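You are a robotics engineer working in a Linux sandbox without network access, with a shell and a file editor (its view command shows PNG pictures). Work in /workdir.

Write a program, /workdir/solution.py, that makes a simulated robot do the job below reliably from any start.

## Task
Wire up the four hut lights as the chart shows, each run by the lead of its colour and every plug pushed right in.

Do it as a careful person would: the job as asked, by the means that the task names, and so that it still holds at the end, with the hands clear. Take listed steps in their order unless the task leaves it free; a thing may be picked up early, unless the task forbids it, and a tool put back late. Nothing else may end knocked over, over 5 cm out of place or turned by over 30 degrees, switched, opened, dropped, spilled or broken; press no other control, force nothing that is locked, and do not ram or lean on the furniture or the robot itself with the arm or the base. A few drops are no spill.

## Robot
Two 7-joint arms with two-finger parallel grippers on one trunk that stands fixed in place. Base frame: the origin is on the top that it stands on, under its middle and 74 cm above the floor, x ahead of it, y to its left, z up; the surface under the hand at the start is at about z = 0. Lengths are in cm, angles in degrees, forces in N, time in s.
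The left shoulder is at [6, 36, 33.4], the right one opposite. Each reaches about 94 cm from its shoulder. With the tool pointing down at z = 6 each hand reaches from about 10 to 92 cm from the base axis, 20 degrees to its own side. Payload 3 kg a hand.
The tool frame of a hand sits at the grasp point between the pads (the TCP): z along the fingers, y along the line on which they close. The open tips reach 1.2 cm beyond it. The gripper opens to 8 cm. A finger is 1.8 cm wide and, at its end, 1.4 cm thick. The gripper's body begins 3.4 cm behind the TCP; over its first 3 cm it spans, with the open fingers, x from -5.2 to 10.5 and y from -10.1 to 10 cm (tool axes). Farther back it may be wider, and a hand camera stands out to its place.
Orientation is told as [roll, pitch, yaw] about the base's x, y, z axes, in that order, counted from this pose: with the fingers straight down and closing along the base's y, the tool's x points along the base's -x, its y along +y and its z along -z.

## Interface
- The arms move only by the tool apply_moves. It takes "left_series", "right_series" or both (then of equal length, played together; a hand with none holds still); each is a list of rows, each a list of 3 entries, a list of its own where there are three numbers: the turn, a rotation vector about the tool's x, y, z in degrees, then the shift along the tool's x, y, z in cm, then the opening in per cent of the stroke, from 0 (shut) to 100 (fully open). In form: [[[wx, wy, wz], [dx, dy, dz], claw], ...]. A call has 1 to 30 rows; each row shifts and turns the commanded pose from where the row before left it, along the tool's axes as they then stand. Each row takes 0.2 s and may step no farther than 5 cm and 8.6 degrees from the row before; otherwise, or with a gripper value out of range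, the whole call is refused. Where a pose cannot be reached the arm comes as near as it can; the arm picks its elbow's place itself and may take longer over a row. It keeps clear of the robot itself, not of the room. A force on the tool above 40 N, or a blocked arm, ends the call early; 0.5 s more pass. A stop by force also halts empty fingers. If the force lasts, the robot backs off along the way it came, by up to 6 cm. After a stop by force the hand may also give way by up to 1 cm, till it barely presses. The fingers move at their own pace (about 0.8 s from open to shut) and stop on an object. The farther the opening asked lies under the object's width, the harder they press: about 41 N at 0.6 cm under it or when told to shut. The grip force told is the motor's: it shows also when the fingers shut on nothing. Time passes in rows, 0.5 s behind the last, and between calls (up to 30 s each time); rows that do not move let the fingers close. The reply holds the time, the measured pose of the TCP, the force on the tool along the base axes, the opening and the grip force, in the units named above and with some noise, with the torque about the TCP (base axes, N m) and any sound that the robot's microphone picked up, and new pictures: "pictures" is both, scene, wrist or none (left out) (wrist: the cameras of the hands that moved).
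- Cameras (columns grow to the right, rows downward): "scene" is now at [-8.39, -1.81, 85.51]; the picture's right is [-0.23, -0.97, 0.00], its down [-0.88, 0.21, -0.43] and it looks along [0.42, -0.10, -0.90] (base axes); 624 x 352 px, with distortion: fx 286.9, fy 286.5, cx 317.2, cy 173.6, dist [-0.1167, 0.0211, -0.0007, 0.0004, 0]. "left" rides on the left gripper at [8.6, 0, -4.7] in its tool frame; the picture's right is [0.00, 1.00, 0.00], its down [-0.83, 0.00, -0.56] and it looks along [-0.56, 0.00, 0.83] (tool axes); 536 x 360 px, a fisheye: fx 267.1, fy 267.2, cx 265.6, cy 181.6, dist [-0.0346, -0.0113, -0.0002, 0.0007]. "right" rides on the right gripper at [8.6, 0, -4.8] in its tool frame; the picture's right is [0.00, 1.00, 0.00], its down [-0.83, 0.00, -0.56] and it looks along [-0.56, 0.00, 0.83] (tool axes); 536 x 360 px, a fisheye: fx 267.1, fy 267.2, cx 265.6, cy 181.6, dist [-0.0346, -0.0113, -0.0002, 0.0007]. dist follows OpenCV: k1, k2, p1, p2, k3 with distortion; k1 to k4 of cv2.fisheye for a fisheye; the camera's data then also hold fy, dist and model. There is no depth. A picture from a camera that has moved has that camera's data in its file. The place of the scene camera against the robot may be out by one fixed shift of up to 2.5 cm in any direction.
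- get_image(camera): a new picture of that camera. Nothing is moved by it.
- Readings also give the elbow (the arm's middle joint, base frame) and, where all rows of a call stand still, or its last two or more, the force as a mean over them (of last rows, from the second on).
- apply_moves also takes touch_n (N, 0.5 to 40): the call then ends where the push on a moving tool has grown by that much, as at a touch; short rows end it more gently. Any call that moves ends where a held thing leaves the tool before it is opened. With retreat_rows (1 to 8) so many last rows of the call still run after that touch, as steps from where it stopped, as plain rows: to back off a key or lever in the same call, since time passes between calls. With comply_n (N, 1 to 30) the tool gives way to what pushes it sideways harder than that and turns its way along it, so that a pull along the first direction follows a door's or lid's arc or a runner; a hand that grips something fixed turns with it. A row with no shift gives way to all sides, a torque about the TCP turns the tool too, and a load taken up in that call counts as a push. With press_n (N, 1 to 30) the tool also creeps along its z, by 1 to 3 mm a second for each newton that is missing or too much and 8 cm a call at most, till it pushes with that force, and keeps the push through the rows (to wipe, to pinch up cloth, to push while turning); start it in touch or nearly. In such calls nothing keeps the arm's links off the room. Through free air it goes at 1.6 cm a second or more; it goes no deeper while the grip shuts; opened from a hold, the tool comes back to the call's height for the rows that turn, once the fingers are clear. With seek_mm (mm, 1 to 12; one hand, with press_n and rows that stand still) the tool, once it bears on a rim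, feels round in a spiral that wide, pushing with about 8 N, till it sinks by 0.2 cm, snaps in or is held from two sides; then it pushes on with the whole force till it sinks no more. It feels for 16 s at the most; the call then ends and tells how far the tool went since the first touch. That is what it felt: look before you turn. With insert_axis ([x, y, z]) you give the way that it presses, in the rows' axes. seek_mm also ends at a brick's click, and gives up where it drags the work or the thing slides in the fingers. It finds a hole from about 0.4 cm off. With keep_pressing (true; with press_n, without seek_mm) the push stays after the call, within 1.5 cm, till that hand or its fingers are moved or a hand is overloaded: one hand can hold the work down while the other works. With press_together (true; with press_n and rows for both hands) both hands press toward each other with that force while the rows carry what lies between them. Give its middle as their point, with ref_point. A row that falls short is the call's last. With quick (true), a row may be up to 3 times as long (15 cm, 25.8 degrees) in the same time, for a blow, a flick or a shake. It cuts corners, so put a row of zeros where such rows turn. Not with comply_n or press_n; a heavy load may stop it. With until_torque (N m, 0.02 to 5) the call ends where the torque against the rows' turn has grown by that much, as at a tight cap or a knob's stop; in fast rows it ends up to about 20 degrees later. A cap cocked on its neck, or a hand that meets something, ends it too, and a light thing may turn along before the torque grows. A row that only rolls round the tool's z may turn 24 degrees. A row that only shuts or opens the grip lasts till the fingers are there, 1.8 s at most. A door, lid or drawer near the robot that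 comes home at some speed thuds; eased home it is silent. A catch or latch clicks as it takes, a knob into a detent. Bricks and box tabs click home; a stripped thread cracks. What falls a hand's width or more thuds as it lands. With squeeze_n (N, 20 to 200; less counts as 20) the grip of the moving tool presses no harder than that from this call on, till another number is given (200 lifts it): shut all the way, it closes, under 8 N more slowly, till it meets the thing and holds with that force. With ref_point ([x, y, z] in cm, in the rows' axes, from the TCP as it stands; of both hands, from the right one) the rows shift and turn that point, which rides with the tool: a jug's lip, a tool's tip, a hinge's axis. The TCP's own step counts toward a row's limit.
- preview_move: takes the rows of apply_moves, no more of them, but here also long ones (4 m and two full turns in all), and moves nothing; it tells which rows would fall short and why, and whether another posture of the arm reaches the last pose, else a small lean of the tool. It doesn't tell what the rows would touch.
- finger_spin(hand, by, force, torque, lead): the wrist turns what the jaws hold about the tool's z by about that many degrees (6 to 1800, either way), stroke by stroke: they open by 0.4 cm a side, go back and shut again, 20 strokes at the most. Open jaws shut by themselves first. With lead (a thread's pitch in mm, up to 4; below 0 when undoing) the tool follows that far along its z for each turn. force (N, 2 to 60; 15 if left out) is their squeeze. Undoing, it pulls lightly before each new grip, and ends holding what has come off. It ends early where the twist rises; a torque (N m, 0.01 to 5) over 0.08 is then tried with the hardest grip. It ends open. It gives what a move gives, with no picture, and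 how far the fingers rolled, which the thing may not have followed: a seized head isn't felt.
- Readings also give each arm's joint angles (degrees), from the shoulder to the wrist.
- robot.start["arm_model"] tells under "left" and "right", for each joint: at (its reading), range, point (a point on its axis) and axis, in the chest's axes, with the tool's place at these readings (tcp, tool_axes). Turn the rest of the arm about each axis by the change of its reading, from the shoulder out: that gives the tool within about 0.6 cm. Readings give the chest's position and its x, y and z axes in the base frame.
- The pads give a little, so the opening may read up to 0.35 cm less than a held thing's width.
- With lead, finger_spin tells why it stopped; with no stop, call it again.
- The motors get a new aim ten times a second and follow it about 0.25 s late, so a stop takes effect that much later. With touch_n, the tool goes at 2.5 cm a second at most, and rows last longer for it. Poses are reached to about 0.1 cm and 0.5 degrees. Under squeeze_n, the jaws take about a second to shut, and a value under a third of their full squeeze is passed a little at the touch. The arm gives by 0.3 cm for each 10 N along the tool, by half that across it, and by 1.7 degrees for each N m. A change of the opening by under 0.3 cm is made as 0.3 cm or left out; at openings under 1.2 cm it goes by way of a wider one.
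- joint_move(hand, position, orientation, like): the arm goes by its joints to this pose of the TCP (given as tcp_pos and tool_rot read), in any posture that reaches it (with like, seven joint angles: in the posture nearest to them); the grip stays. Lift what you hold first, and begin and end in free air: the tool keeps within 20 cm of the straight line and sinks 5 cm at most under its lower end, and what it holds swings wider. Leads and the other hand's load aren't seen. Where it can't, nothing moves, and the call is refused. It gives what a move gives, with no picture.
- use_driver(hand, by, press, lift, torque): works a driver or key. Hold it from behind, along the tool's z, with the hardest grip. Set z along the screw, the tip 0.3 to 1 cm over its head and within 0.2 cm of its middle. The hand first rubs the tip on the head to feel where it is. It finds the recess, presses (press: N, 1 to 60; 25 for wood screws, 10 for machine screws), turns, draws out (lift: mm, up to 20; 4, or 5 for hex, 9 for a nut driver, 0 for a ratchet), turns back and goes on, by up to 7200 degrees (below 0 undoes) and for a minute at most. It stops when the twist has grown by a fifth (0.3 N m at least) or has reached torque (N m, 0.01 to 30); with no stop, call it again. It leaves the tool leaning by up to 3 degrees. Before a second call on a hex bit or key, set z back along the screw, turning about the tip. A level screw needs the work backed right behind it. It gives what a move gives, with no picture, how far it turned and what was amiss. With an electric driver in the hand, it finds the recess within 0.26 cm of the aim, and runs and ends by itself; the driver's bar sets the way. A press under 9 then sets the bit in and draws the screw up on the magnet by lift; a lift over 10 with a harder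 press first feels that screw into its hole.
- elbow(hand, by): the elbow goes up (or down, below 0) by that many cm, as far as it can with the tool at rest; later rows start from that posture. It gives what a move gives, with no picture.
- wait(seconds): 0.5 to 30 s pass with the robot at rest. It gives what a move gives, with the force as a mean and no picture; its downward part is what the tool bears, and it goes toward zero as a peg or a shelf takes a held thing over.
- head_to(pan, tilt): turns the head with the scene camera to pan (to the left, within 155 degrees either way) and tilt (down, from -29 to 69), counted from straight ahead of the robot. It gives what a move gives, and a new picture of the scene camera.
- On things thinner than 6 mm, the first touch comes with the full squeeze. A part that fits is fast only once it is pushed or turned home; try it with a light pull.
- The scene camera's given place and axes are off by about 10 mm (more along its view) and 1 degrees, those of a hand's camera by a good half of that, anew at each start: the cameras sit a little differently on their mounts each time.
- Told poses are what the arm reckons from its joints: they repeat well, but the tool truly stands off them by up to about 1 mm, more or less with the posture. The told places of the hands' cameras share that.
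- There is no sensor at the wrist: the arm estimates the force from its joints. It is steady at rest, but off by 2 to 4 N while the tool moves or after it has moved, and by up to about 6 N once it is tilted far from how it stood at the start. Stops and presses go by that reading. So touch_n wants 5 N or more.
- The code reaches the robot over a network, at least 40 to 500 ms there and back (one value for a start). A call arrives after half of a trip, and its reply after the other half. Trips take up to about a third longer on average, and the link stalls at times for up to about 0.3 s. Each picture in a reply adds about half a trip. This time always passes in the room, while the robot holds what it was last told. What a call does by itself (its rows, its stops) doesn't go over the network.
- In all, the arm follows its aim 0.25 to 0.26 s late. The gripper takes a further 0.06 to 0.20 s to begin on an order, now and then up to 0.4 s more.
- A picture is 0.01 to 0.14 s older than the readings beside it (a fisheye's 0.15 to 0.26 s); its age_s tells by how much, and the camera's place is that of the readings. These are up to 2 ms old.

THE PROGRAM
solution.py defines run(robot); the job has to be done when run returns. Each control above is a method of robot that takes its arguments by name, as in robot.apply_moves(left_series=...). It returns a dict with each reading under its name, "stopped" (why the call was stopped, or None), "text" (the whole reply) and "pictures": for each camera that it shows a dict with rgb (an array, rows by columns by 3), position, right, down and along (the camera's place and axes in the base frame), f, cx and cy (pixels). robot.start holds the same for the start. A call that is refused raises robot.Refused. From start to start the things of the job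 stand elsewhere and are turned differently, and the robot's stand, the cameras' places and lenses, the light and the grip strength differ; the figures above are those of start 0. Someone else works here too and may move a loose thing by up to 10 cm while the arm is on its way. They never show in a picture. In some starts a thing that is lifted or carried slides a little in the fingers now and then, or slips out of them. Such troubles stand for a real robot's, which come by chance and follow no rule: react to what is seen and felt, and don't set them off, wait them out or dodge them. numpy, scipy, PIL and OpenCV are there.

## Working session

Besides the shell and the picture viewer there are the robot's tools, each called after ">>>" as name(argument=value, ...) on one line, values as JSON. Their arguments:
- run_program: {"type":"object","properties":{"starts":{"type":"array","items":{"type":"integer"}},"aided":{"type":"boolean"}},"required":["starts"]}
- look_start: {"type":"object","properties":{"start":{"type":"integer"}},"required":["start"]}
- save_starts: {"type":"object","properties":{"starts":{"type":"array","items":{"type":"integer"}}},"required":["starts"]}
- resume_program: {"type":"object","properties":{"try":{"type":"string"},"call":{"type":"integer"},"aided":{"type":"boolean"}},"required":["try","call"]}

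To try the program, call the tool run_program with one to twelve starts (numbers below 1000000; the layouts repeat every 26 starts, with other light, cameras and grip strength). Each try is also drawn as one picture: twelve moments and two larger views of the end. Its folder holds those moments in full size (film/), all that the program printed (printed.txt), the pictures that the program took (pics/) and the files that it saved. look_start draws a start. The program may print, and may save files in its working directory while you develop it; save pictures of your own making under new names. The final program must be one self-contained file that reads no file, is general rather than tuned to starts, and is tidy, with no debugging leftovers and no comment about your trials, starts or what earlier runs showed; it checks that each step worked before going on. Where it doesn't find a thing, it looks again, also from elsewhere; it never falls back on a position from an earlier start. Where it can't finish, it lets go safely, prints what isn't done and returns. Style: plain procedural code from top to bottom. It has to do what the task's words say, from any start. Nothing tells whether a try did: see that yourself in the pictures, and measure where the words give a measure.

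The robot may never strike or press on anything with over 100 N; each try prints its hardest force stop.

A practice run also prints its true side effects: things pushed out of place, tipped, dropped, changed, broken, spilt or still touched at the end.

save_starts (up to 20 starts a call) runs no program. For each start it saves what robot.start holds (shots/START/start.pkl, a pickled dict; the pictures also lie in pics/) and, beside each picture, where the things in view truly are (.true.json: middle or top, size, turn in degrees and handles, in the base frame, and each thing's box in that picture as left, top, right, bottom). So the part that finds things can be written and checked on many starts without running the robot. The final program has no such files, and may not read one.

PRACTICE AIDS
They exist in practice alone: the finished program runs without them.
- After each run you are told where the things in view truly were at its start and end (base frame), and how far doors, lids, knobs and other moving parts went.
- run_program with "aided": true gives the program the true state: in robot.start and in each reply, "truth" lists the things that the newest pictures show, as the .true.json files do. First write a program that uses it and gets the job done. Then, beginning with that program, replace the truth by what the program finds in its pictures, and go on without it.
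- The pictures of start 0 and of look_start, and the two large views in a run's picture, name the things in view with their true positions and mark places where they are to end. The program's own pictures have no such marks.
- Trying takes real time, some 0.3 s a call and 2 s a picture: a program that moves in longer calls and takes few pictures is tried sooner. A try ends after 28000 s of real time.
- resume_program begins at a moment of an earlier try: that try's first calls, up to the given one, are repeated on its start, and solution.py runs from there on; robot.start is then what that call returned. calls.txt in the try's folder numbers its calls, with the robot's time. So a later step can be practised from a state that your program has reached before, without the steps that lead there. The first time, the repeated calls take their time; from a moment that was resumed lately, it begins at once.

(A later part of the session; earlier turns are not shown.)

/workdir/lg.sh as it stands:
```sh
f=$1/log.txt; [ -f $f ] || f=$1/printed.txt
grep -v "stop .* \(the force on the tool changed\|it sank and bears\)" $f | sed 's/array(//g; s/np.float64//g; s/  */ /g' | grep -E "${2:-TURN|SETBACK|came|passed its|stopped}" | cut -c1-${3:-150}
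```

>>> run_program(starts=[61102,61120,61105,61111,61112,61122,61123,61124,61109,61114,61117,61118])

```text
start 61102: the program ran to its end; ended at 1048 s after 667 calls; force stops 0; side effects: none; picture: runs/040_start61102/film.png
truly, at the start (base frame, cm): black lead middle [26.0, -22.2, 0.3]; black plug middle [26.5, 4.4, 0.7], turned -2.0 degrees; black plug middle [25.7, -48.9, 0.7], turned 180.0 degrees; yellow lead middle [33.2, -19.6, 0.3]; yellow plug middle [32.0, 6.7, 0.7], turned 16.0 degrees; yellow plug middle [35.7, -45.8, 0.7], turned -163.0 degrees; blue lead middle [35.8, -0.4, 0.3]; blue plug middle [35.5, 26.2, 0.7], turned -8.0 degrees; blue plug middle [37.6, -26.9, 0.7], turned -34.0 degrees; red lead middle [30.9, -9.7, 0.4]; red plug middle [24.7, 16.1, 0.7], turned -166.0 degrees; red plug middle [36.6, -35.5, 0.7], turned 7.0 degrees; green lead middle [32.1, -7.5, 0.3]; green plug middle [33.1, 19.1, 0.7], turned -5.0 degrees; green plug middle [31.8, -34.1, 0.7], turned -169.0 degrees; wiring chart middle [59.6, -21.2, 13.3], turned -90.0 degrees
truly, at the end (base frame, cm): black lead middle [24.6, -0.4, 0.8]; black plug middle [38.1, 2.0, 2.6], turned 90.0 degrees; black plug middle [38.1, -5.5, 2.6], turned -83.0 degrees; yellow lead middle [24.8, 1.4, 1.0]; yellow plug middle [38.1, 11.1, 2.6], turned 89.0 degrees; yellow plug middle [38.1, -9.5, 2.6], turned -88.0 degrees; blue lead middle [26.2, -28.5, 1.1]; blue plug middle [38.1, -13.5, 2.6], turned -90.0 degrees; blue plug middle [38.1, -43.5, 2.6], turned -87.0 degrees; red lead middle [27.9, 1.2, 1.4]; red plug middle [38.1, 20.0, 2.6], turned 88.0 degrees; red plug middle [38.1, -17.5, 2.6], turned 71.0 degrees; green lead middle [24.3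, -27.5, 0.9]; green plug middle [38.1, -21.5, 2.6], turned 90.0 degrees; green plug middle [38.1, -33.5, 2.6], turned -85.0 degrees
All ten plugs are pushed right in.

start 61120: the program ran to its end; ended at 1437 s after 857 calls; force stops 0; side effects: none; picture: runs/040_start61120/film.png
truly, at the start (base frame, cm): black lead middle [25.5, -19.4, 0.3]; black plug middle [26.0, 7.2, 0.7], turned -6.0 degrees; black plug middle [24.9, -46.1, 0.7], turned -177.0 degrees; yellow lead middle [34.3, -18.5, 0.4]; yellow plug middle [28.0, 7.2, 0.7], turned 16.0 degrees; yellow plug middle [37.4, -44.8, 0.7], turned -175.0 degrees; blue lead middle [32.7, -14.1, 0.3]; blue plug middle [37.2, 12.0, 0.7], turned -6.0 degrees; blue plug middle [29.7, -40.4, 0.7], turned 179.0 degrees; red lead middle [30.1, -6.2, 0.3]; red plug middle [35.7, 19.8, 0.7], turned -32.0 degrees; red plug middle [21.1, -30.8, 0.7], turned 1.0 degrees; green lead middle [20.0, -22.8, 0.3]; green plug middle [21.0, 3.8, 0.7], turned -7.0 degrees; green plug middle [19.1, -49.4, 0.7], turned -178.0 degrees; wiring chart middle [62.8, -7.4, 13.3], turned -91.0 degrees
truly, at the end (base frame, cm): black lead middle [24.6, -0.7, 0.9]; black plug middle [38.1, 2.0, 2.6], turned -90.0 degrees; black plug middle [38.1, -5.5, 2.6], turned -88.0 degrees; yellow lead middle [24.8, 1.2, 0.9]; yellow plug middle [38.1, 11.0, 2.6], turned 91.0 degrees; yellow plug middle [38.1, -9.5, 2.6], turned 89.0 degrees; blue lead middle [26.3, -28.4, 1.1]; blue plug middle [38.1, -13.5, 2.6], turned 99.0 degrees; blue plug middle [38.1, -43.5, 2.6], turned -85.0 degrees; red lead middle [28.4, 2.0, 1.6]; red plug middle [38.1, 20.0, 2.6], turned 90.0 degrees; red plug middle [38.1, -17.5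, 2.6], turned 90.0 degrees; green lead middle [24.4, -26.1, 0.8]; green plug middle [38.1, -21.5, 2.6], turned -88.0 degrees; green plug middle [38.1, -33.5, 2.5], turned 39.0 degrees
All ten plugs are pushed right in.

start 61105: the program ran to its end; ended at 1544 s after 920 calls; force stops 1, the hardest at 40 N; side effects: none; picture: runs/040_start61105/film.png
truly, at the start (base frame, cm): black lead middle [28.1, -16.3, 0.3]; black plug middle [26.8, 10.3, 0.7], turned 2.0 degrees; black plug middle [29.5, -42.8, 0.7], turned -176.0 degrees; yellow lead middle [34.6, -9.9, 0.3]; yellow plug middle [35.1, 16.7, 0.7], turned -18.0 degrees; yellow plug middle [34.0, -36.6, 0.7], turned -126.0 degrees; blue lead middle [30.7, -3.8, 0.3]; blue plug middle [30.3, 22.9, 0.7], turned -17.0 degrees; blue plug middle [31.0, -30.4, 0.7], turned -46.0 degrees; red lead middle [20.5, -4.7, 0.3]; red plug middle [15.8, 21.5, 0.7], turned 1.0 degrees; red plug middle [25.1, -31.0, 0.7], turned 1.0 degrees; green lead middle [21.0, -23.9, 0.3]; green plug middle [17.1, 2.4, 0.7], turned 3.0 degrees; green plug middle [25.0, -50.2, 0.7], turned -165.0 degrees; wiring chart middle [59.9, -19.0, 13.3], turned -92.0 degrees
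truly, at the end (base frame, cm): black lead middle [25.8, 0.5, 1.0]; black plug middle [38.1, 2.0, 2.6], turned 90.0 degrees; black plug middle [38.1, -5.5, 2.6], turned -90.0 degrees; yellow lead middle [24.9, 1.1, 0.9]; yellow plug middle [38.1, 11.0, 2.6], turned 88.0 degrees; yellow plug middle [38.1, -9.5, 2.6], turned 91.0 degrees; blue lead middle [26.2, -28.7, 1.0]; blue plug middle [38.1, -13.5, 2.6], turned 93.0 degrees; blue plug middle [38.1, -43.5, 2.6], turned -90.0 degrees; red lead middle [28.0, 0.8, 1.3]; red plug middle [38.1, 20.0, 2.6], turned 91.0 degrees; red plug middle [38.1, -17.5, 2.6], turned -91.0 degrees; green lead middle [24.3, -27.4, 0.9]; green plug middle [38.1, -21.5, 2.6], turned 90.0 degrees; green plug middle [38.1, -33.5, 2.6], turned 71.0 degrees
All ten plugs are pushed right in.

start 61111: the program ran to its end; ended at 1248 s after 801 calls; force stops 1, the hardest at 40 N; side effects: none; picture: runs/040_start61111/film.png
truly, at the start (base frame, cm): black lead middle [27.7, -19.5, 0.3]; black plug middle [28.1, 7.1, 0.7], turned -2.0 degrees; black plug middle [27.3, -46.1, 0.7], turned 180.0 degrees; yellow lead middle [37.1, -9.4, 0.3]; yellow plug middle [37.0, 17.2, 0.7], turned -17.0 degrees; yellow plug middle [37.1, -36.0, 0.7], turned -121.0 degrees; blue lead middle [34.5, -18.4, 0.3]; blue plug middle [35.7, 8.2, 0.7], turned -21.0 degrees; blue plug middle [33.1, -45.0, 0.7], turned -50.0 degrees; red lead middle [22.6, -1.1, 0.3]; red plug middle [28.4, 24.9, 0.7], turned -31.0 degrees; red plug middle [16.8, -27.0, 0.7], turned 44.0 degrees; green lead middle [19.2, -12.1, 0.3]; green plug middle [22.0, 14.4, 0.7], turned -13.0 degrees; green plug middle [16.5, -38.6, 0.7], turned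 -179.0 degrees; wiring chart middle [58.3, -8.7, 13.3], turned -92.0 degrees
truly, at the end (base frame, cm): black lead middle [24.6, -1.1, 0.9]; black plug middle [38.1, 2.0, 2.7], turned 79.0 degrees; black plug middle [38.1, -5.5, 2.6], turned -62.0 degrees; yellow lead middle [25.3, 2.0, 1.2]; yellow plug middle [38.1, 11.0, 2.6], turned -90.0 degrees; yellow plug middle [38.1, -9.5, 2.6], turned -90.0 degrees; blue lead middle [26.1, -28.5, 1.1]; blue plug middle [38.1, -13.5, 2.6], turned 91.0 degrees; blue plug middle [38.1, -43.5, 2.6], turned -88.0 degrees; red lead middle [28.0, 1.3, 1.3]; red plug middle [38.1, 20.0, 2.6], turned -90.0 degrees; red plug middle [38.1, -17.5, 2.6], turned 93.0 degrees; green lead middle [24.3, -27.4, 0.8]; green plug middle [38.1, -21.5, 2.6], turned 91.0 degrees; green plug middle [38.1, -33.5, 2.5], turned -29.0 degrees
All ten plugs are pushed right in.

start 61112: the program ran to its end; ended at 1197 s after 752 calls; force stops 1, the hardest at 40 N; side effects: none; picture: runs/040_start61112/film.png
truly, at the start (base frame, cm): black lead middle [32.0, -26.6, 0.3]; black plug middle [28.1, -0.6, 0.7], turned -1.0 degrees; black plug middle [37.2, -52.5, 0.7], turned -170.0 degrees; yellow lead middle [33.1, -18.8, 0.3]; yellow plug middle [33.1, 7.7, 0.7], turned -178.0 degrees; yellow plug middle [33.5, -45.4, 0.7], turned 4.0 degrees; blue lead middle [34.8, -8.7, 0.3]; blue plug middle [33.7, 17.9, 0.7], turned -4.0 degrees; blue plug middle [35.8, -35.3, 0.7], turned -171.0 degrees; red lead middle [27.0, -2.2, 0.3]; red plug middle [29.8, 24.2, 0.7], turned -16.0 degrees; red plug middle [24.2, -28.7, 0.7], turned -17.0 degrees; green lead middle [21.6, -24.8, 0.3]; green plug middle [15.2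, 1.0, 0.7], turned 7.0 degrees; green plug middle [28.1, -50.7, 0.7], turned -159.0 degrees; wiring chart middle [62.4, -21.7, 13.3], turned -90.0 degrees
truly, at the end (base frame, cm): black lead middle [25.2, -2.7, 1.1]; black plug middle [38.1, -5.5, 2.6], turned -90.0 degrees; black plug middle [38.1, 2.0, 2.6], turned -90.0 degrees; yellow lead middle [24.8, 1.0, 1.0]; yellow plug middle [38.1, 11.0, 2.6], turned 88.0 degrees; yellow plug middle [38.1, -9.5, 2.6], turned 92.0 degrees; blue lead middle [26.2, -27.4, 1.3]; blue plug middle [38.1, -13.5, 2.6], turned 90.0 degrees; blue plug middle [38.1, -43.5, 2.6], turned 90.0 degrees; red lead middle [28.0, 1.1, 1.5]; red plug middle [38.1, 20.0, 2.6], turned -96.0 degrees; red plug middle [38.1, -17.5, 2.6], turned 115.0 degrees; green lead middle [24.3, -27.7, 0.9]; green plug middle [38.1, -21.5, 2.6], turned 89.0 degrees; green plug middle [38.1, -33.5, 2.6], turned 94.0 degrees
All ten plugs are pushed right in.

start 61122: the program ran to its end; ended at 1427 s after 795 calls; force stops 0; side effects: none; picture: runs/040_start61122/film.png
truly, at the start (base frame, cm): black lead middle [36.9, -12.8, 0.3]; black plug middle [36.7, 13.7, 0.7], turned -1.0 degrees; black plug middle [36.8, -39.2, 0.7], turned -171.0 degrees; yellow lead middle [37.3, -30.1, 0.3]; yellow plug middle [34.2, -3.7, 0.7], turned 0.0 degrees; yellow plug middle [41.1, -56.4, 0.7], turned -168.0 degrees; blue lead middle [32.3, -6.6, 0.3]; blue plug middle [32.7, 20.0, 0.7], turned -24.0 degrees; blue plug middle [31.7, -33.3, 0.7], turned -39.0 degrees; red lead middle [28.7, -8.4, 0.3]; red plug middle [28.7, 18.2, 0.7], turned -8.0 degrees; red plug middle [28.8, -35.0, 0.7], turned -10.0 degrees; green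 lead middle [20.8, -18.5, 0.3]; green plug middle [18.3, 8.1, 0.7], turned 0.0 degrees; green plug middle [23.4, -45.0, 0.7], turned -168.0 degrees; wiring chart middle [62.2, -3.7, 13.3], turned -91.0 degrees
truly, at the end (base frame, cm): black lead middle [26.4, 3.6, 0.8]; black plug middle [38.1, 2.0, 2.6], turned 88.0 degrees; black plug middle [38.1, -5.5, 2.6], turned 90.0 degrees; yellow lead middle [26.5, 5.2, 1.0]; yellow plug middle [38.1, 11.0, 2.6], turned 90.0 degrees; yellow plug middle [38.1, -9.5, 2.6], turned 90.0 degrees; blue lead middle [26.1, -28.7, 1.1]; blue plug middle [38.1, -13.5, 2.6], turned -92.0 degrees; blue plug middle [38.1, -43.5, 2.6], turned -90.0 degrees; red lead middle [27.9, 1.2, 1.3]; red plug middle [38.1, 20.0, 2.6], turned 90.0 degrees; red plug middle [38.1, -17.5, 2.6], turned 92.0 degrees; green lead middle [24.3, -27.5, 0.9]; green plug middle [38.1, -21.5, 2.6], turned 90.0 degrees; green plug middle [38.1, -33.5, 2.6], turned -79.0 degrees
All ten plugs are pushed right in.

start 61123: the program ran to its end; ended at 1222 s after 713 calls; force stops 1, the hardest at 40 N; side effects: none; picture: runs/040_start61123/film.png
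truly, at the start (base frame, cm): black lead middle [27.1, -15.9, 0.3]; black plug middle [27.6, 10.7, 0.7], turned -2.0 degrees; black plug middle [26.7, -42.6, 0.7], turned 180.0 degrees; yellow lead middle [33.1, -22.7, 0.3]; yellow plug middle [34.2, 3.9, 0.7], turned -20.0 degrees; yellow plug middle [32.0, -49.3, 0.7], turned -127.0 degrees; blue lead middle [30.8, -2.1, 0.3]; blue plug middle [32.1, 24.5, 0.7], turned -21.0 degrees; blue plug middle [29.3, -28.7, 0.7], turned -50.0 degrees; red lead middle [25.0, -2.7, 0.3]; red plug middle [25.8, 24.0, 0.7], turned -10.0 degrees; red plug middle [24.3, -29.3, 0.7], turned -12.0 degrees; green lead middle [18.0, -18.8, 0.3]; green plug middle [13.3, 7.4, 0.7], turned 5.0 degrees; green plug middle [22.7, -45.0, 0.7], turned -164.0 degrees; wiring chart middle [60.2, -5.7, 13.3], turned -86.0 degrees
truly, at the end (base frame, cm): black lead middle [24.7, -0.8, 0.9]; black plug middle [38.1, 2.0, 2.6], turned 81.0 degrees; black plug middle [38.1, -5.5, 2.6], turned -89.0 degrees; yellow lead middle [24.8, 1.2, 1.0]; yellow plug middle [38.1, 11.0, 2.6], turned 90.0 degrees; yellow plug middle [38.1, -9.5, 2.6], turned 118.0 degrees; blue lead middle [26.2, -28.7, 1.0]; blue plug middle [38.1, -13.5, 2.6], turned -88.0 degrees; blue plug middle [38.1, -43.5, 2.6], turned -89.0 degrees; red lead middle [27.9, 1.1, 1.4]; red plug middle [38.1, 20.0, 2.6], turned 91.0 degrees; red plug middle [38.1, -17.5, 2.6], turned -132.0 degrees; green lead middle [24.9, -25.1, 0.9]; green plug middle [38.1, -21.5, 2.6], turned 86.0 degrees; green plug middle [38.1, -33.5, 2.6], turned -78.0 degrees
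All ten plugs are pushed right in.

start 61124: the program ran to its end; ended at 1562 s after 978 calls; force stops 1, the hardest at 40 N; side effects: none; picture: runs/040_start61124/film.png
truly, at the start (base frame, cm): black lead middle [36.4, -9.9, 0.3]; black plug middle [36.5, 16.7, 0.7], turned -1.0 degrees; black plug middle [36.5, -36.6, 0.7], turned -179.0 degrees; yellow lead middle [30.7, -19.1, 0.3]; yellow plug middle [34.7, 7.3, 0.7], turned -20.0 degrees; yellow plug middle [26.7, -45.4, 0.7], turned -156.0 degrees; blue lead middle [30.3, -2.9, 0.4]; blue plug middle [29.9, 22.9, 0.7], turned 161.0 degrees; blue plug middle [33.1, -29.0, 0.7], turned 15.0 degrees; red lead middle [28.9, -0.9, 0.3]; red plug middle [34.7, 24.9, 0.7], turned -11.0 degrees; red plug middle [20.0, -25.7, 0.7], turned 126.0 degrees; green lead middle [23.3, -12.6, 0.3]; green plug middle [21.4, 14.0, 0.7], turned -1.0 degrees; green plug middle [25.5, -39.1, 0.7], turned -170.0 degrees; wiring chart middle [60.6, -22.9, 13.3], turned -86.0 degrees
truly, at the end (base frame, cm): black lead middle [24.3, -0.7, 1.0]; black plug middle [38.1, 2.0, 2.6], turned -91.0 degrees; black plug middle [38.1, -5.5, 2.6], turned -90.0 degrees; yellow lead middle [24.8, 1.1, 1.0]; yellow plug middle [38.1, 11.0, 2.6], turned 89.0 degrees; yellow plug middle [38.1, -9.5, 2.6], turned 90.0 degrees; blue lead middle [26.2, -28.6, 1.1]; blue plug middle [38.1, -13.5, 2.6], turned -95.0 degrees; blue plug middle [38.1, -43.5, 2.6], turned -89.0 degrees; red lead middle [28.1, 1.2, 1.5]; red plug middle [38.1, 20.0, 2.6], turned -90.0 degrees; red plug middle [38.1, -17.5, 2.6], turned 19.0 degrees; green lead middle [24.4, -28.2, 0.7]; green plug middle [38.1, -21.5, 2.5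], turned 94.0 degrees; green plug middle [38.1, -33.5, 2.6], turned 89.0 degrees
All ten plugs are pushed right in.

start 61109: the program ran to its end; ended at 2981 s after 1484 calls; force stops 1, the hardest at 40 N; side effects: none; picture: runs/040_start61109/film.png
truly, at the start (base frame, cm): black lead middle [23.7, -12.3, 0.3]; black plug middle [23.2, 14.3, 0.7], turned 0.0 degrees; black plug middle [24.3, -39.0, 0.7], turned -178.0 degrees; yellow lead middle [30.0, -19.9, 0.3]; yellow plug middle [30.1, 6.6, 0.7], turned -1.0 degrees; yellow plug middle [30.0, -46.4, 0.7], turned -179.0 degrees; blue lead middle [30.1, -2.6, 0.3]; blue plug middle [28.5, 24.0, 0.7], turned -176.0 degrees; blue plug middle [31.4, -29.1, 0.7], turned -1.0 degrees; red lead middle [19.3, 6.3, 0.3]; red plug middle [19.3, 32.9, 0.7], turned -8.0 degrees; red plug middle [19.3, -20.3, 0.7], turned -10.0 degrees; green lead middle [18.2, -17.7, 0.3]; green plug middle [17.5, 8.9, 0.7], turned -4.0 degrees; green plug middle [18.9, -44.3, 0.7], turned -172.0 degrees; wiring chart middle [54.2, -6.9, 13.3], turned -87.0 degrees
truly, at the end (base frame, cm): black lead middle [19.8, 5.3, 0.8]; black plug middle [33.1, 7.0, 2.6], turned 89.0 degrees; black plug middle [33.1, -0.5, 2.6], turned 92.0 degrees; yellow lead middle [19.9, 6.5, 1.6]; yellow plug middle [33.1, 16.0, 2.5], turned 92.0 degrees; yellow plug middle [33.1, -4.5, 2.6], turned 95.0 degrees; blue lead middle [21.6, -24.9, 1.0]; blue plug middle [33.1, -8.5, 2.6], turned 91.0 degrees; blue plug middle [33.1, -38.5, 2.6], turned -88.0 degrees; red lead middle [25.2, 5.3, 2.1]; red plug middle [33.1, -12.5, 2.6], turned -90.0 degrees; red plug middle [33.1, 25.0, 2.6], turned -90.0 degrees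; green lead middle [20.1, -19.0, 1.0]; green plug middle [33.1, -16.5, 2.6], turned 90.0 degrees; green plug middle [33.1, -28.5, 2.6], turned 89.0 degrees
All ten plugs are pushed right in.

start 61114: the program ran to its end; ended at 1603 s after 971 calls; force stops 2, the hardest at 47 N; side effects: none; picture: runs/040_start61114/film.png
truly, at the start (base frame, cm): black lead middle [28.7, -21.1, 0.3]; black plug middle [22.6, 4.1, 0.7], turned 32.0 degrees; black plug middle [29.1, -47.6, 0.7], turned -179.0 degrees; yellow lead middle [34.1, -26.8, 0.3]; yellow plug middle [33.3, -0.2, 0.7], turned -44.0 degrees; yellow plug middle [34.7, -53.4, 0.7], turned -47.0 degrees; blue lead middle [31.0, -4.8, 0.4]; blue plug middle [26.4, 21.2, 0.7], turned 3.0 degrees; blue plug middle [35.8, -31.0, 0.7], turned -177.0 degrees; red lead middle [28.4, -6.3, 0.3]; red plug middle [32.2, 20.0, 0.7], turned -13.0 degrees; red plug middle [24.7, -32.6, 0.7], turned -14.0 degrees; green lead middle [19.4, -16.1, 0.3]; green plug middle [21.9, 10.3, 0.7], turned -174.0 degrees; green plug middle [17.2, -42.7, 0.7], turned -170.0 degrees; wiring chart middle [62.2, -15.7, 13.3], turned -90.0 degrees
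truly, at the end (base frame, cm): black lead middle [25.0, -4.4, 0.9]; black plug middle [38.1, -3.0, 2.6], turned -89.0 degrees; black plug middle [38.1, -10.5, 2.6], turned -91.0 degrees; yellow lead middle [25.5, -2.3, 1.0]; yellow plug middle [38.1, 6.0, 2.6], turned 90.0 degrees; yellow plug middle [38.1, -14.5, 2.6], turned -128.0 degrees; blue lead middle [26.0, -33.3, 1.2]; blue plug middle [38.1, -18.5, 2.6], turned 90.0 degrees; blue plug middle [38.1, -48.5, 2.6], turned 90.0 degrees; red lead middle [28.0, -3.8, 1.4]; red plug middle [38.1, 15.0, 2.6], turned 86.0 degrees; red plug middle [38.1, -22.5, 2.6], turned -35.0 degrees; green lead middle [24.5, -30.7, 0.9]; green plug middle [38.1, -26.5, 2.6], turned -90.0 degrees; green plug middle [38.1, -38.5, 2.6], turned -90.0 degrees
All ten plugs are pushed right in.

start 61117: the program ran to its end; ended at 1546 s after 945 calls; force stops 0; side effects: none; picture: runs/040_start61117/film.png
truly, at the start (base frame, cm): black lead middle [28.6, -22.7, 0.3]; black plug middle [28.5, 3.9, 0.7], turned 0.0 degrees; black plug middle [29.0, -49.4, 0.7], turned -179.0 degrees; yellow lead middle [35.0, -16.9, 0.3]; yellow plug middle [32.2, 9.4, 0.7], turned -169.0 degrees; yellow plug middle [37.1, -43.4, 0.7], turned 6.0 degrees; blue lead middle [31.2, -4.3, 0.3]; blue plug middle [33.9, 22.0, 0.7], turned 177.0 degrees; blue plug middle [30.1, -30.5, 0.7], turned 3.0 degrees; red lead middle [32.7, -0.1, 0.4]; red plug middle [28.7, 25.9, 0.7], turned 11.0 degrees; red plug middle [36.4, -26.1, 0.7], turned -180.0 degrees; green lead middle [31.2, -7.7, 0.4]; green plug middle [29.1, 18.3, 0.7], turned 171.0 degrees; green plug middle [35.1, -33.5, 0.7], turned -173.0 degrees;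 wiring chart middle [60.4, -7.2, 13.3], turned -87.0 degrees
truly, at the end (base frame, cm): black lead middle [24.7, 0.6, 1.2]; black plug middle [38.1, 2.0, 2.6], turned 89.0 degrees; black plug middle [38.1, -5.5, 2.6], turned 90.0 degrees; yellow lead middle [24.9, 1.3, 0.8]; yellow plug middle [38.1, 11.0, 2.6], turned 88.0 degrees; yellow plug middle [38.1, -9.5, 2.6], turned 91.0 degrees; blue lead middle [26.3, -27.5, 1.2]; blue plug middle [38.1, -13.5, 2.6], turned 90.0 degrees; blue plug middle [38.1, -43.5, 2.5], turned 104.0 degrees; red lead middle [29.1, -0.4, 1.2]; red plug middle [38.1, 20.0, 2.6], turned -92.0 degrees; red plug middle [38.1, -17.5, 2.6], turned -90.0 degrees; green lead middle [24.4, -26.1, 0.9]; green plug middle [38.1, -21.5, 2.6], turned 89.0 degrees; green plug middle [38.1, -33.5, 2.6], turned -80.0 degrees
All ten plugs are pushed right in.

start 61118: the program ran to its end; ended at 1296 s after 793 calls; force stops 1, the hardest at 40 N; side effects: none; picture: runs/040_start61118/film.png
truly, at the start (base frame, cm): black lead middle [34.5, -24.7, 0.3]; black plug middle [35.8, 1.8, 0.7], turned 4.0 degrees; black plug middle [33.5, -51.3, 0.7], turned 178.0 degrees; yellow lead middle [30.3, -17.2, 0.4]; yellow plug middle [32.4, 9.2, 0.7], turned -4.0 degrees; yellow plug middle [28.8, -43.6, 0.7], turned -180.0 degrees; blue lead middle [30.8, -11.0, 0.4]; blue plug middle [31.4, 15.6, 0.7], turned 174.0 degrees; blue plug middle [29.8, -37.5, 0.7], turned -3.0 degrees; red lead middle [31.8, 2.0, 0.3]; red plug middle [28.9, 28.4, 0.7], turned -161.0 degrees; red plug middle [35.8, -24.4, 0.7], turned 39.0 degrees; green lead middle [20.5, -24.5, 0.3]; green plug middle [19.7, 2.2, 0.7], turned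 -4.0 degrees; green plug middle [21.5, -51.1, 0.7], turned -172.0 degrees; wiring chart middle [60.9, -20.2, 13.3], turned -96.0 degrees
truly, at the end (base frame, cm): black lead middle [24.5, -0.6, 0.8]; black plug middle [38.1, 2.0, 2.7], turned -87.0 degrees; black plug middle [38.1, -5.5, 2.6], turned 92.0 degrees; yellow lead middle [28.1, 5.1, 1.6]; yellow plug middle [38.1, 11.0, 2.6], turned 90.0 degrees; yellow plug middle [38.1, -9.5, 2.6], turned 91.0 degrees; blue lead middle [27.2, -25.4, 1.1]; blue plug middle [38.1, -13.5, 2.6], turned 89.0 degrees; blue plug middle [38.1, -43.5, 2.6], turned 88.0 degrees; red lead middle [28.1, 1.2, 1.6]; red plug middle [38.1, 20.0, 2.6], turned -90.0 degrees; red plug middle [38.1, -17.5, 2.6], turned -89.0 degrees; green lead middle [24.4, -27.3, 0.8]; green plug middle [38.1, -21.5, 2.6], turned -93.0 degrees; green plug middle [38.1, -33.5, 2.6], turned -87.0 degrees
All ten plugs are pushed right in.
```

```bash
cd /workdir && ls && cp -r src src_040 && wc -l src/*.py && ls runs | tail -15
```

```text
allturns.py
ba.py
bh.py
bh2.py
bk.py
bk2.py
cam.py
cf.py
ch.py
dry.py
e0_left.npy
e0_right.npy
ed.py
ex.py
ex_bench.py
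ex_cam.py
ex_ins.py
ex_lost.py
fake.py
feas.py
feas2.py
feas3.py
fin.sh
final_032.py
good_024.py
good_031.py
gs.py
hd.py
hf.py
hp.py
hq.py
huts.py
hv.py
ik.py
kin.py
lay.py
lay2.py
ld.py
lg.sh
lib0.py
lint.py
mc.py
mc_old.py
mcc.py
mk.sh
mont.py
nc.py
old_sol.py
ov.py
pics
pl.py
pm.py
pt.py
pt2.py
raw.py
rb.py
rf.py
rf2.py
ro.py
runs
sc.py
sc2.py
sd.py
sd2.py
shots
show.py
solution.py
sp.py
src
src_013
src_015
src_016
src_021
src_022
src_027
src_031
src_032
src_old
st.py
start0
sy.sh
syn.py
t1.py
t2.py
t3.py
t4.py
t5.py
t6.py
t7.py
t8.py
t9.py
tm.sh
v
vis.py
wh.py
   36 src/dbg.py
   43 src/dbg2.py
   59 src/p0_head.py
  355 src/p1_kin.py
  113 src/p2_move.py
  114 src/p3_see.py
  127 src/p4_row.py
  235 src/p5_leads.py
  363 src/p6_choose.py
  354 src/p7_act.py
 1799 total
039_start60063
039_start60070
039_start60080
040_start61102
040_start61105
040_start61109
040_start61111
040_start61112
040_start61114
040_start61117
040_start61118
040_start61120
040_start61122
040_start61123
040_start61124
```

```bash
cd /workdir && sh lg.sh runs/040_start61109 "TURN|SETBACK|press|WIDE|stop " 150 | head -150
```

```text
133 TURN 0 yellow [30.1 6.5] 88 left tow plug [30.1 6.5] to [ 42.6 100.5] turn -180 tilt -12 tips 0.33 cost 2.29 cpu 1.5
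196 TURN 1 black [23.2 14.2] 89 left tow plug [23.2 14.2] to [35.6 94.5] turn -180 tilt -12 tips 0.33 cost 2.87 cpu 4.8
262 TURN 2 blue [34.5 45.7] 86 left tow plug [34.5 45.7] to [17.6 88.5] turn 160 tilt 8 tips 0.33 cost 3.43 cpu 2.7
328 TURN 3 red [19.3 33. ] 92 left tow cord [19.5 22.1] to [28.6 95.5] turn 8 tilt 8 tips -0.05 cost 4.91 cpu 3.5
388 TURN 4 green [17.5 8.8] 90 left tow cord [18.4 -6.7] to [24.5 21.5] turn 32 tilt 30 tips -0.05 cost 1.92 cpu 10.6
461 TURN 5 green [ 21.4 -16.1] -92 left green hut turn 0 tilt 30 tips 0.12 cost 1.06 cpu 1.1
528 TURN 6 green [12.9 16.3] 108 right 4 turn 0 tilt 12 tips 0.12 cost 1.58 cpu 0.9
583 SETBACK the right arm found no way
606 TURN 7 blue [28.1 36.5] -72 right tow plug [28.1 36.5] to [22.5 18.5] turn -180 tilt 8 tips 0.33 cost 4.20 cpu 4.1
681 TURN 8 blue [22.5 18.3] -72 right tow plug [22.5 18.3] to [22.5 -5.5] turn 0 tilt 8 tips 0.33 cost 0.11 cpu 0.7
740 TURN 9 blue [22.3 -5.3] -78 left tow plug [22.3 -5.3] to [ 22.4 -14.5] turn -180 tilt 8 tips 0.33 cost 2.78 cpu 1.5
804 TURN 10 blue [ 22.4 -14.8] -70 left tow cord [ 21.1 -10.4] to [ 24.4 -23.5] turn -6 tilt 8 tips -0.05 cost 0.31 cpu 0.8
856 TURN 11 blue [23.1 25.2] 91 right 2 turn 0 tilt 12 tips 0.12 cost 3.55 cpu 2.5
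926 TURN 12 blue [ 24.5 -30.2] -12 left tow plug [ 24.5 -30.2] to [ 18.5 -11.5] turn 0 tilt -12 tips 0.33 cost 5.83 cpu 1.5
993 TURN 13 blue [ 19.9 -12.2] -7 left tow plug [ 19.9 -12.2] to [18.5 -5.5] turn -180 tilt 8 tips 0.33 cost 4.53 cpu 0.6
1046 TURN 14 blue [18.7 -5.8] 29 left tow plug [18.7 -5.8] to [20.5 0.5] turn -180 tilt 8 tips 0.33 cost 5.40 cpu 0.7
1097 TURN 15 blue [20.3 -0.7] 43 left tow plug [20.3 -0.7] to [20.5 6.5] turn -180 tilt 8 tips 0.33 cost 5.68 cpu 0.7
1147 TURN 16 blue [17. -0.9] 60 left tow plug [17. -0.9] to [18.5 -8.5] turn -180 tilt 30 tips 0.33 cost 6.06 cpu 0.6
1202 TURN 17 blue [19.1 -8.2] 35 left tow plug [19.1 -8.2] to [22.5 -2.5] turn -180 tilt 8 tips 0.33 cost 6.74 cpu 0.6
1254 TURN 18 blue [22.5 -2.5] 31 left tow plug [22.5 -2.5] to [22.5 3.5] turn -180 tilt 8 tips 0.33 cost 5.93 cpu 1.2
1309 TURN 19 blue [20.4 0.1] 43 right tow plug [20.4 0.1] to [20.5 6.5] turn -180 tilt 8 tips 0.33 cost 7.53 cpu 0.6
1380 TURN 20 blue [17.4 -0.4] 50 right tow plug [17.4 -0.4] to [22.5 3.5] turn -180 tilt 8 tips 0.33 cost 8.00 cpu 0.5
1433 TURN 21 blue [20.5 0. ] 43 right tow plug [20.5 0. ] to [20.5 6.5] turn -180 tilt 8 tips 0.33 cost 8.89 cpu 0.8
1480 SETBACK the right arm found no way
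1495 TURN 22 black [30.3 41.5] -94 left IN turn 20 tilt 12 tips 0.12 cost 10.35 cpu 3.0
1560 TURN 23 black [25.6 45.5] 83 left cells turn 0 tilt 12 tips 0.33 cost 3.36 cpu 1.2
1626 TURN 24 yellow [36.2 47.8] -86 left 1 turn 0 tilt 12 tips 0.12 cost 9.42 cpu 2.0
1688 TURN 25 yellow [26.1 42.3] 78 left tow plug [26.1 42.3] to [20.5 -8.5] turn 160 tilt 30 tips 0.33 cost 4.70 cpu 5.9
1752 TURN 26 yellow [21. -9.6] 9 left yellow hut turn 20 tilt 30 tips 0.33 cost 3.63 cpu 0.8
1824 TURN 27 blue [18.1 -0. ] 50 left tow cord [ 14.6 -13.7] to [ 24.4 -23.5] turn -161 tilt 8 tips -0.05 cost 10.15 cpu 2.0
1876 TURN 28 blue [ 19.3 -11.9] 84 left tow plug [ 19.3 -11.9] to [22.5 3.5] turn 0 tilt 8 tips 0.33 cost 9.11 cpu 2.4
1938 TURN 29 blue [22.4 2.2] 59 right tow plug [22.4 2.2] to [16.5 9.5] turn -180 tilt 8 tips 0.33 cost 8.29 cpu 1.7
2003 TURN 30 blue [16.6 8.4] 79 right tow plug [16.6 8.4] to [22.5 6.5] turn -180 tilt 8 tips 0.33 cost 8.25 cpu 0.6
2053 SETBACK the right arm found no way
2068 press again IN
2088 pressed IN True
2110 TURN 32 blue [22.6 6.6] 71 left tow plug [22.6 6.6] to [24.5 -8.5] turn -180 tilt 8 tips 0.33 cost 8.99 cpu 2.2
2167 TURN 33 blue [24.6 -8.3] 42 left tow plug [24.6 -8.3] to [ 22.4 -17.5] turn -180 tilt 8 tips 0.33 cost 9.06 cpu 1.7
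2224 TURN 34 blue [ 23. -17.8] -19 left blue hut turn -40 tilt 30 tips 0.33 cost 3.55 cpu 1.3
2292 TURN 35 red [21.9 33. ] -98 left tow cord [25. 59.4] to [22.5 -8.5] turn 9 tilt 8 tips -0.05 cost 5.33 cpu 6.5
2315 stop left stopped in row 10 (left hand): the force on the tool passed its limit at 40 N (the readings are from after the stop); the commanded pos
2361 TURN 36 red [26.7 16.1] 47 right tow plug [26.7 16.1] to [20.5 6.5] turn -180 tilt -12 tips 0.33 cost 1.47 cpu 1.0
2424 SETBACK the right arm found no way
2440 press again IN
2463 pressed IN True
2485 TURN 38 red [20.2 6.6] 12 left tow plug [20.2 6.6] to [18.5 -5.5] turn -180 tilt 8 tips 0.33 cost 2.82 cpu 0.5
2538 TURN 39 red [20.5 13.8] 100 right tow plug [20.5 13.8] to [24.5 18.5] turn 0 tilt 8 tips 0.33 cost 3.64 cpu 1.2
2592 SETBACK the right arm found no way
2606 TURN 40 red [16.8 -4.2] 23 left tow plug [16.8 -4.2] to [22.5 -8.5] turn -180 tilt 8 tips 0.33 cost 2.96 cpu 1.2
2659 TURN 41 red [23.8 18.7] 60 right red hut turn 0 tilt 30 tips 0.12 cost 3.84 cpu 1.3
2733 TURN 42 red [23.9 -7.7] 17 left 3 turn 0 tilt 12 tips 0.33 cost 1.39 cpu 0.4
2796 press again red hut
2821 pressed red hut True
2821 press again yellow hut
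2835 pressed yellow hut True
2835 press again cells
2848 pressed cells True
2848 press again IN
2869 pressed IN True
2869 press again 1
2882 pressed 1 True
2882 press again 2
2896 pressed 2 True
2896 press again 3
2909 pressed 3 True
2909 press again 4
2922 pressed 4 True
2922 press again green hut
2937 pressed green hut True
2937 press again blue hut
2951 pressed blue hut True
```

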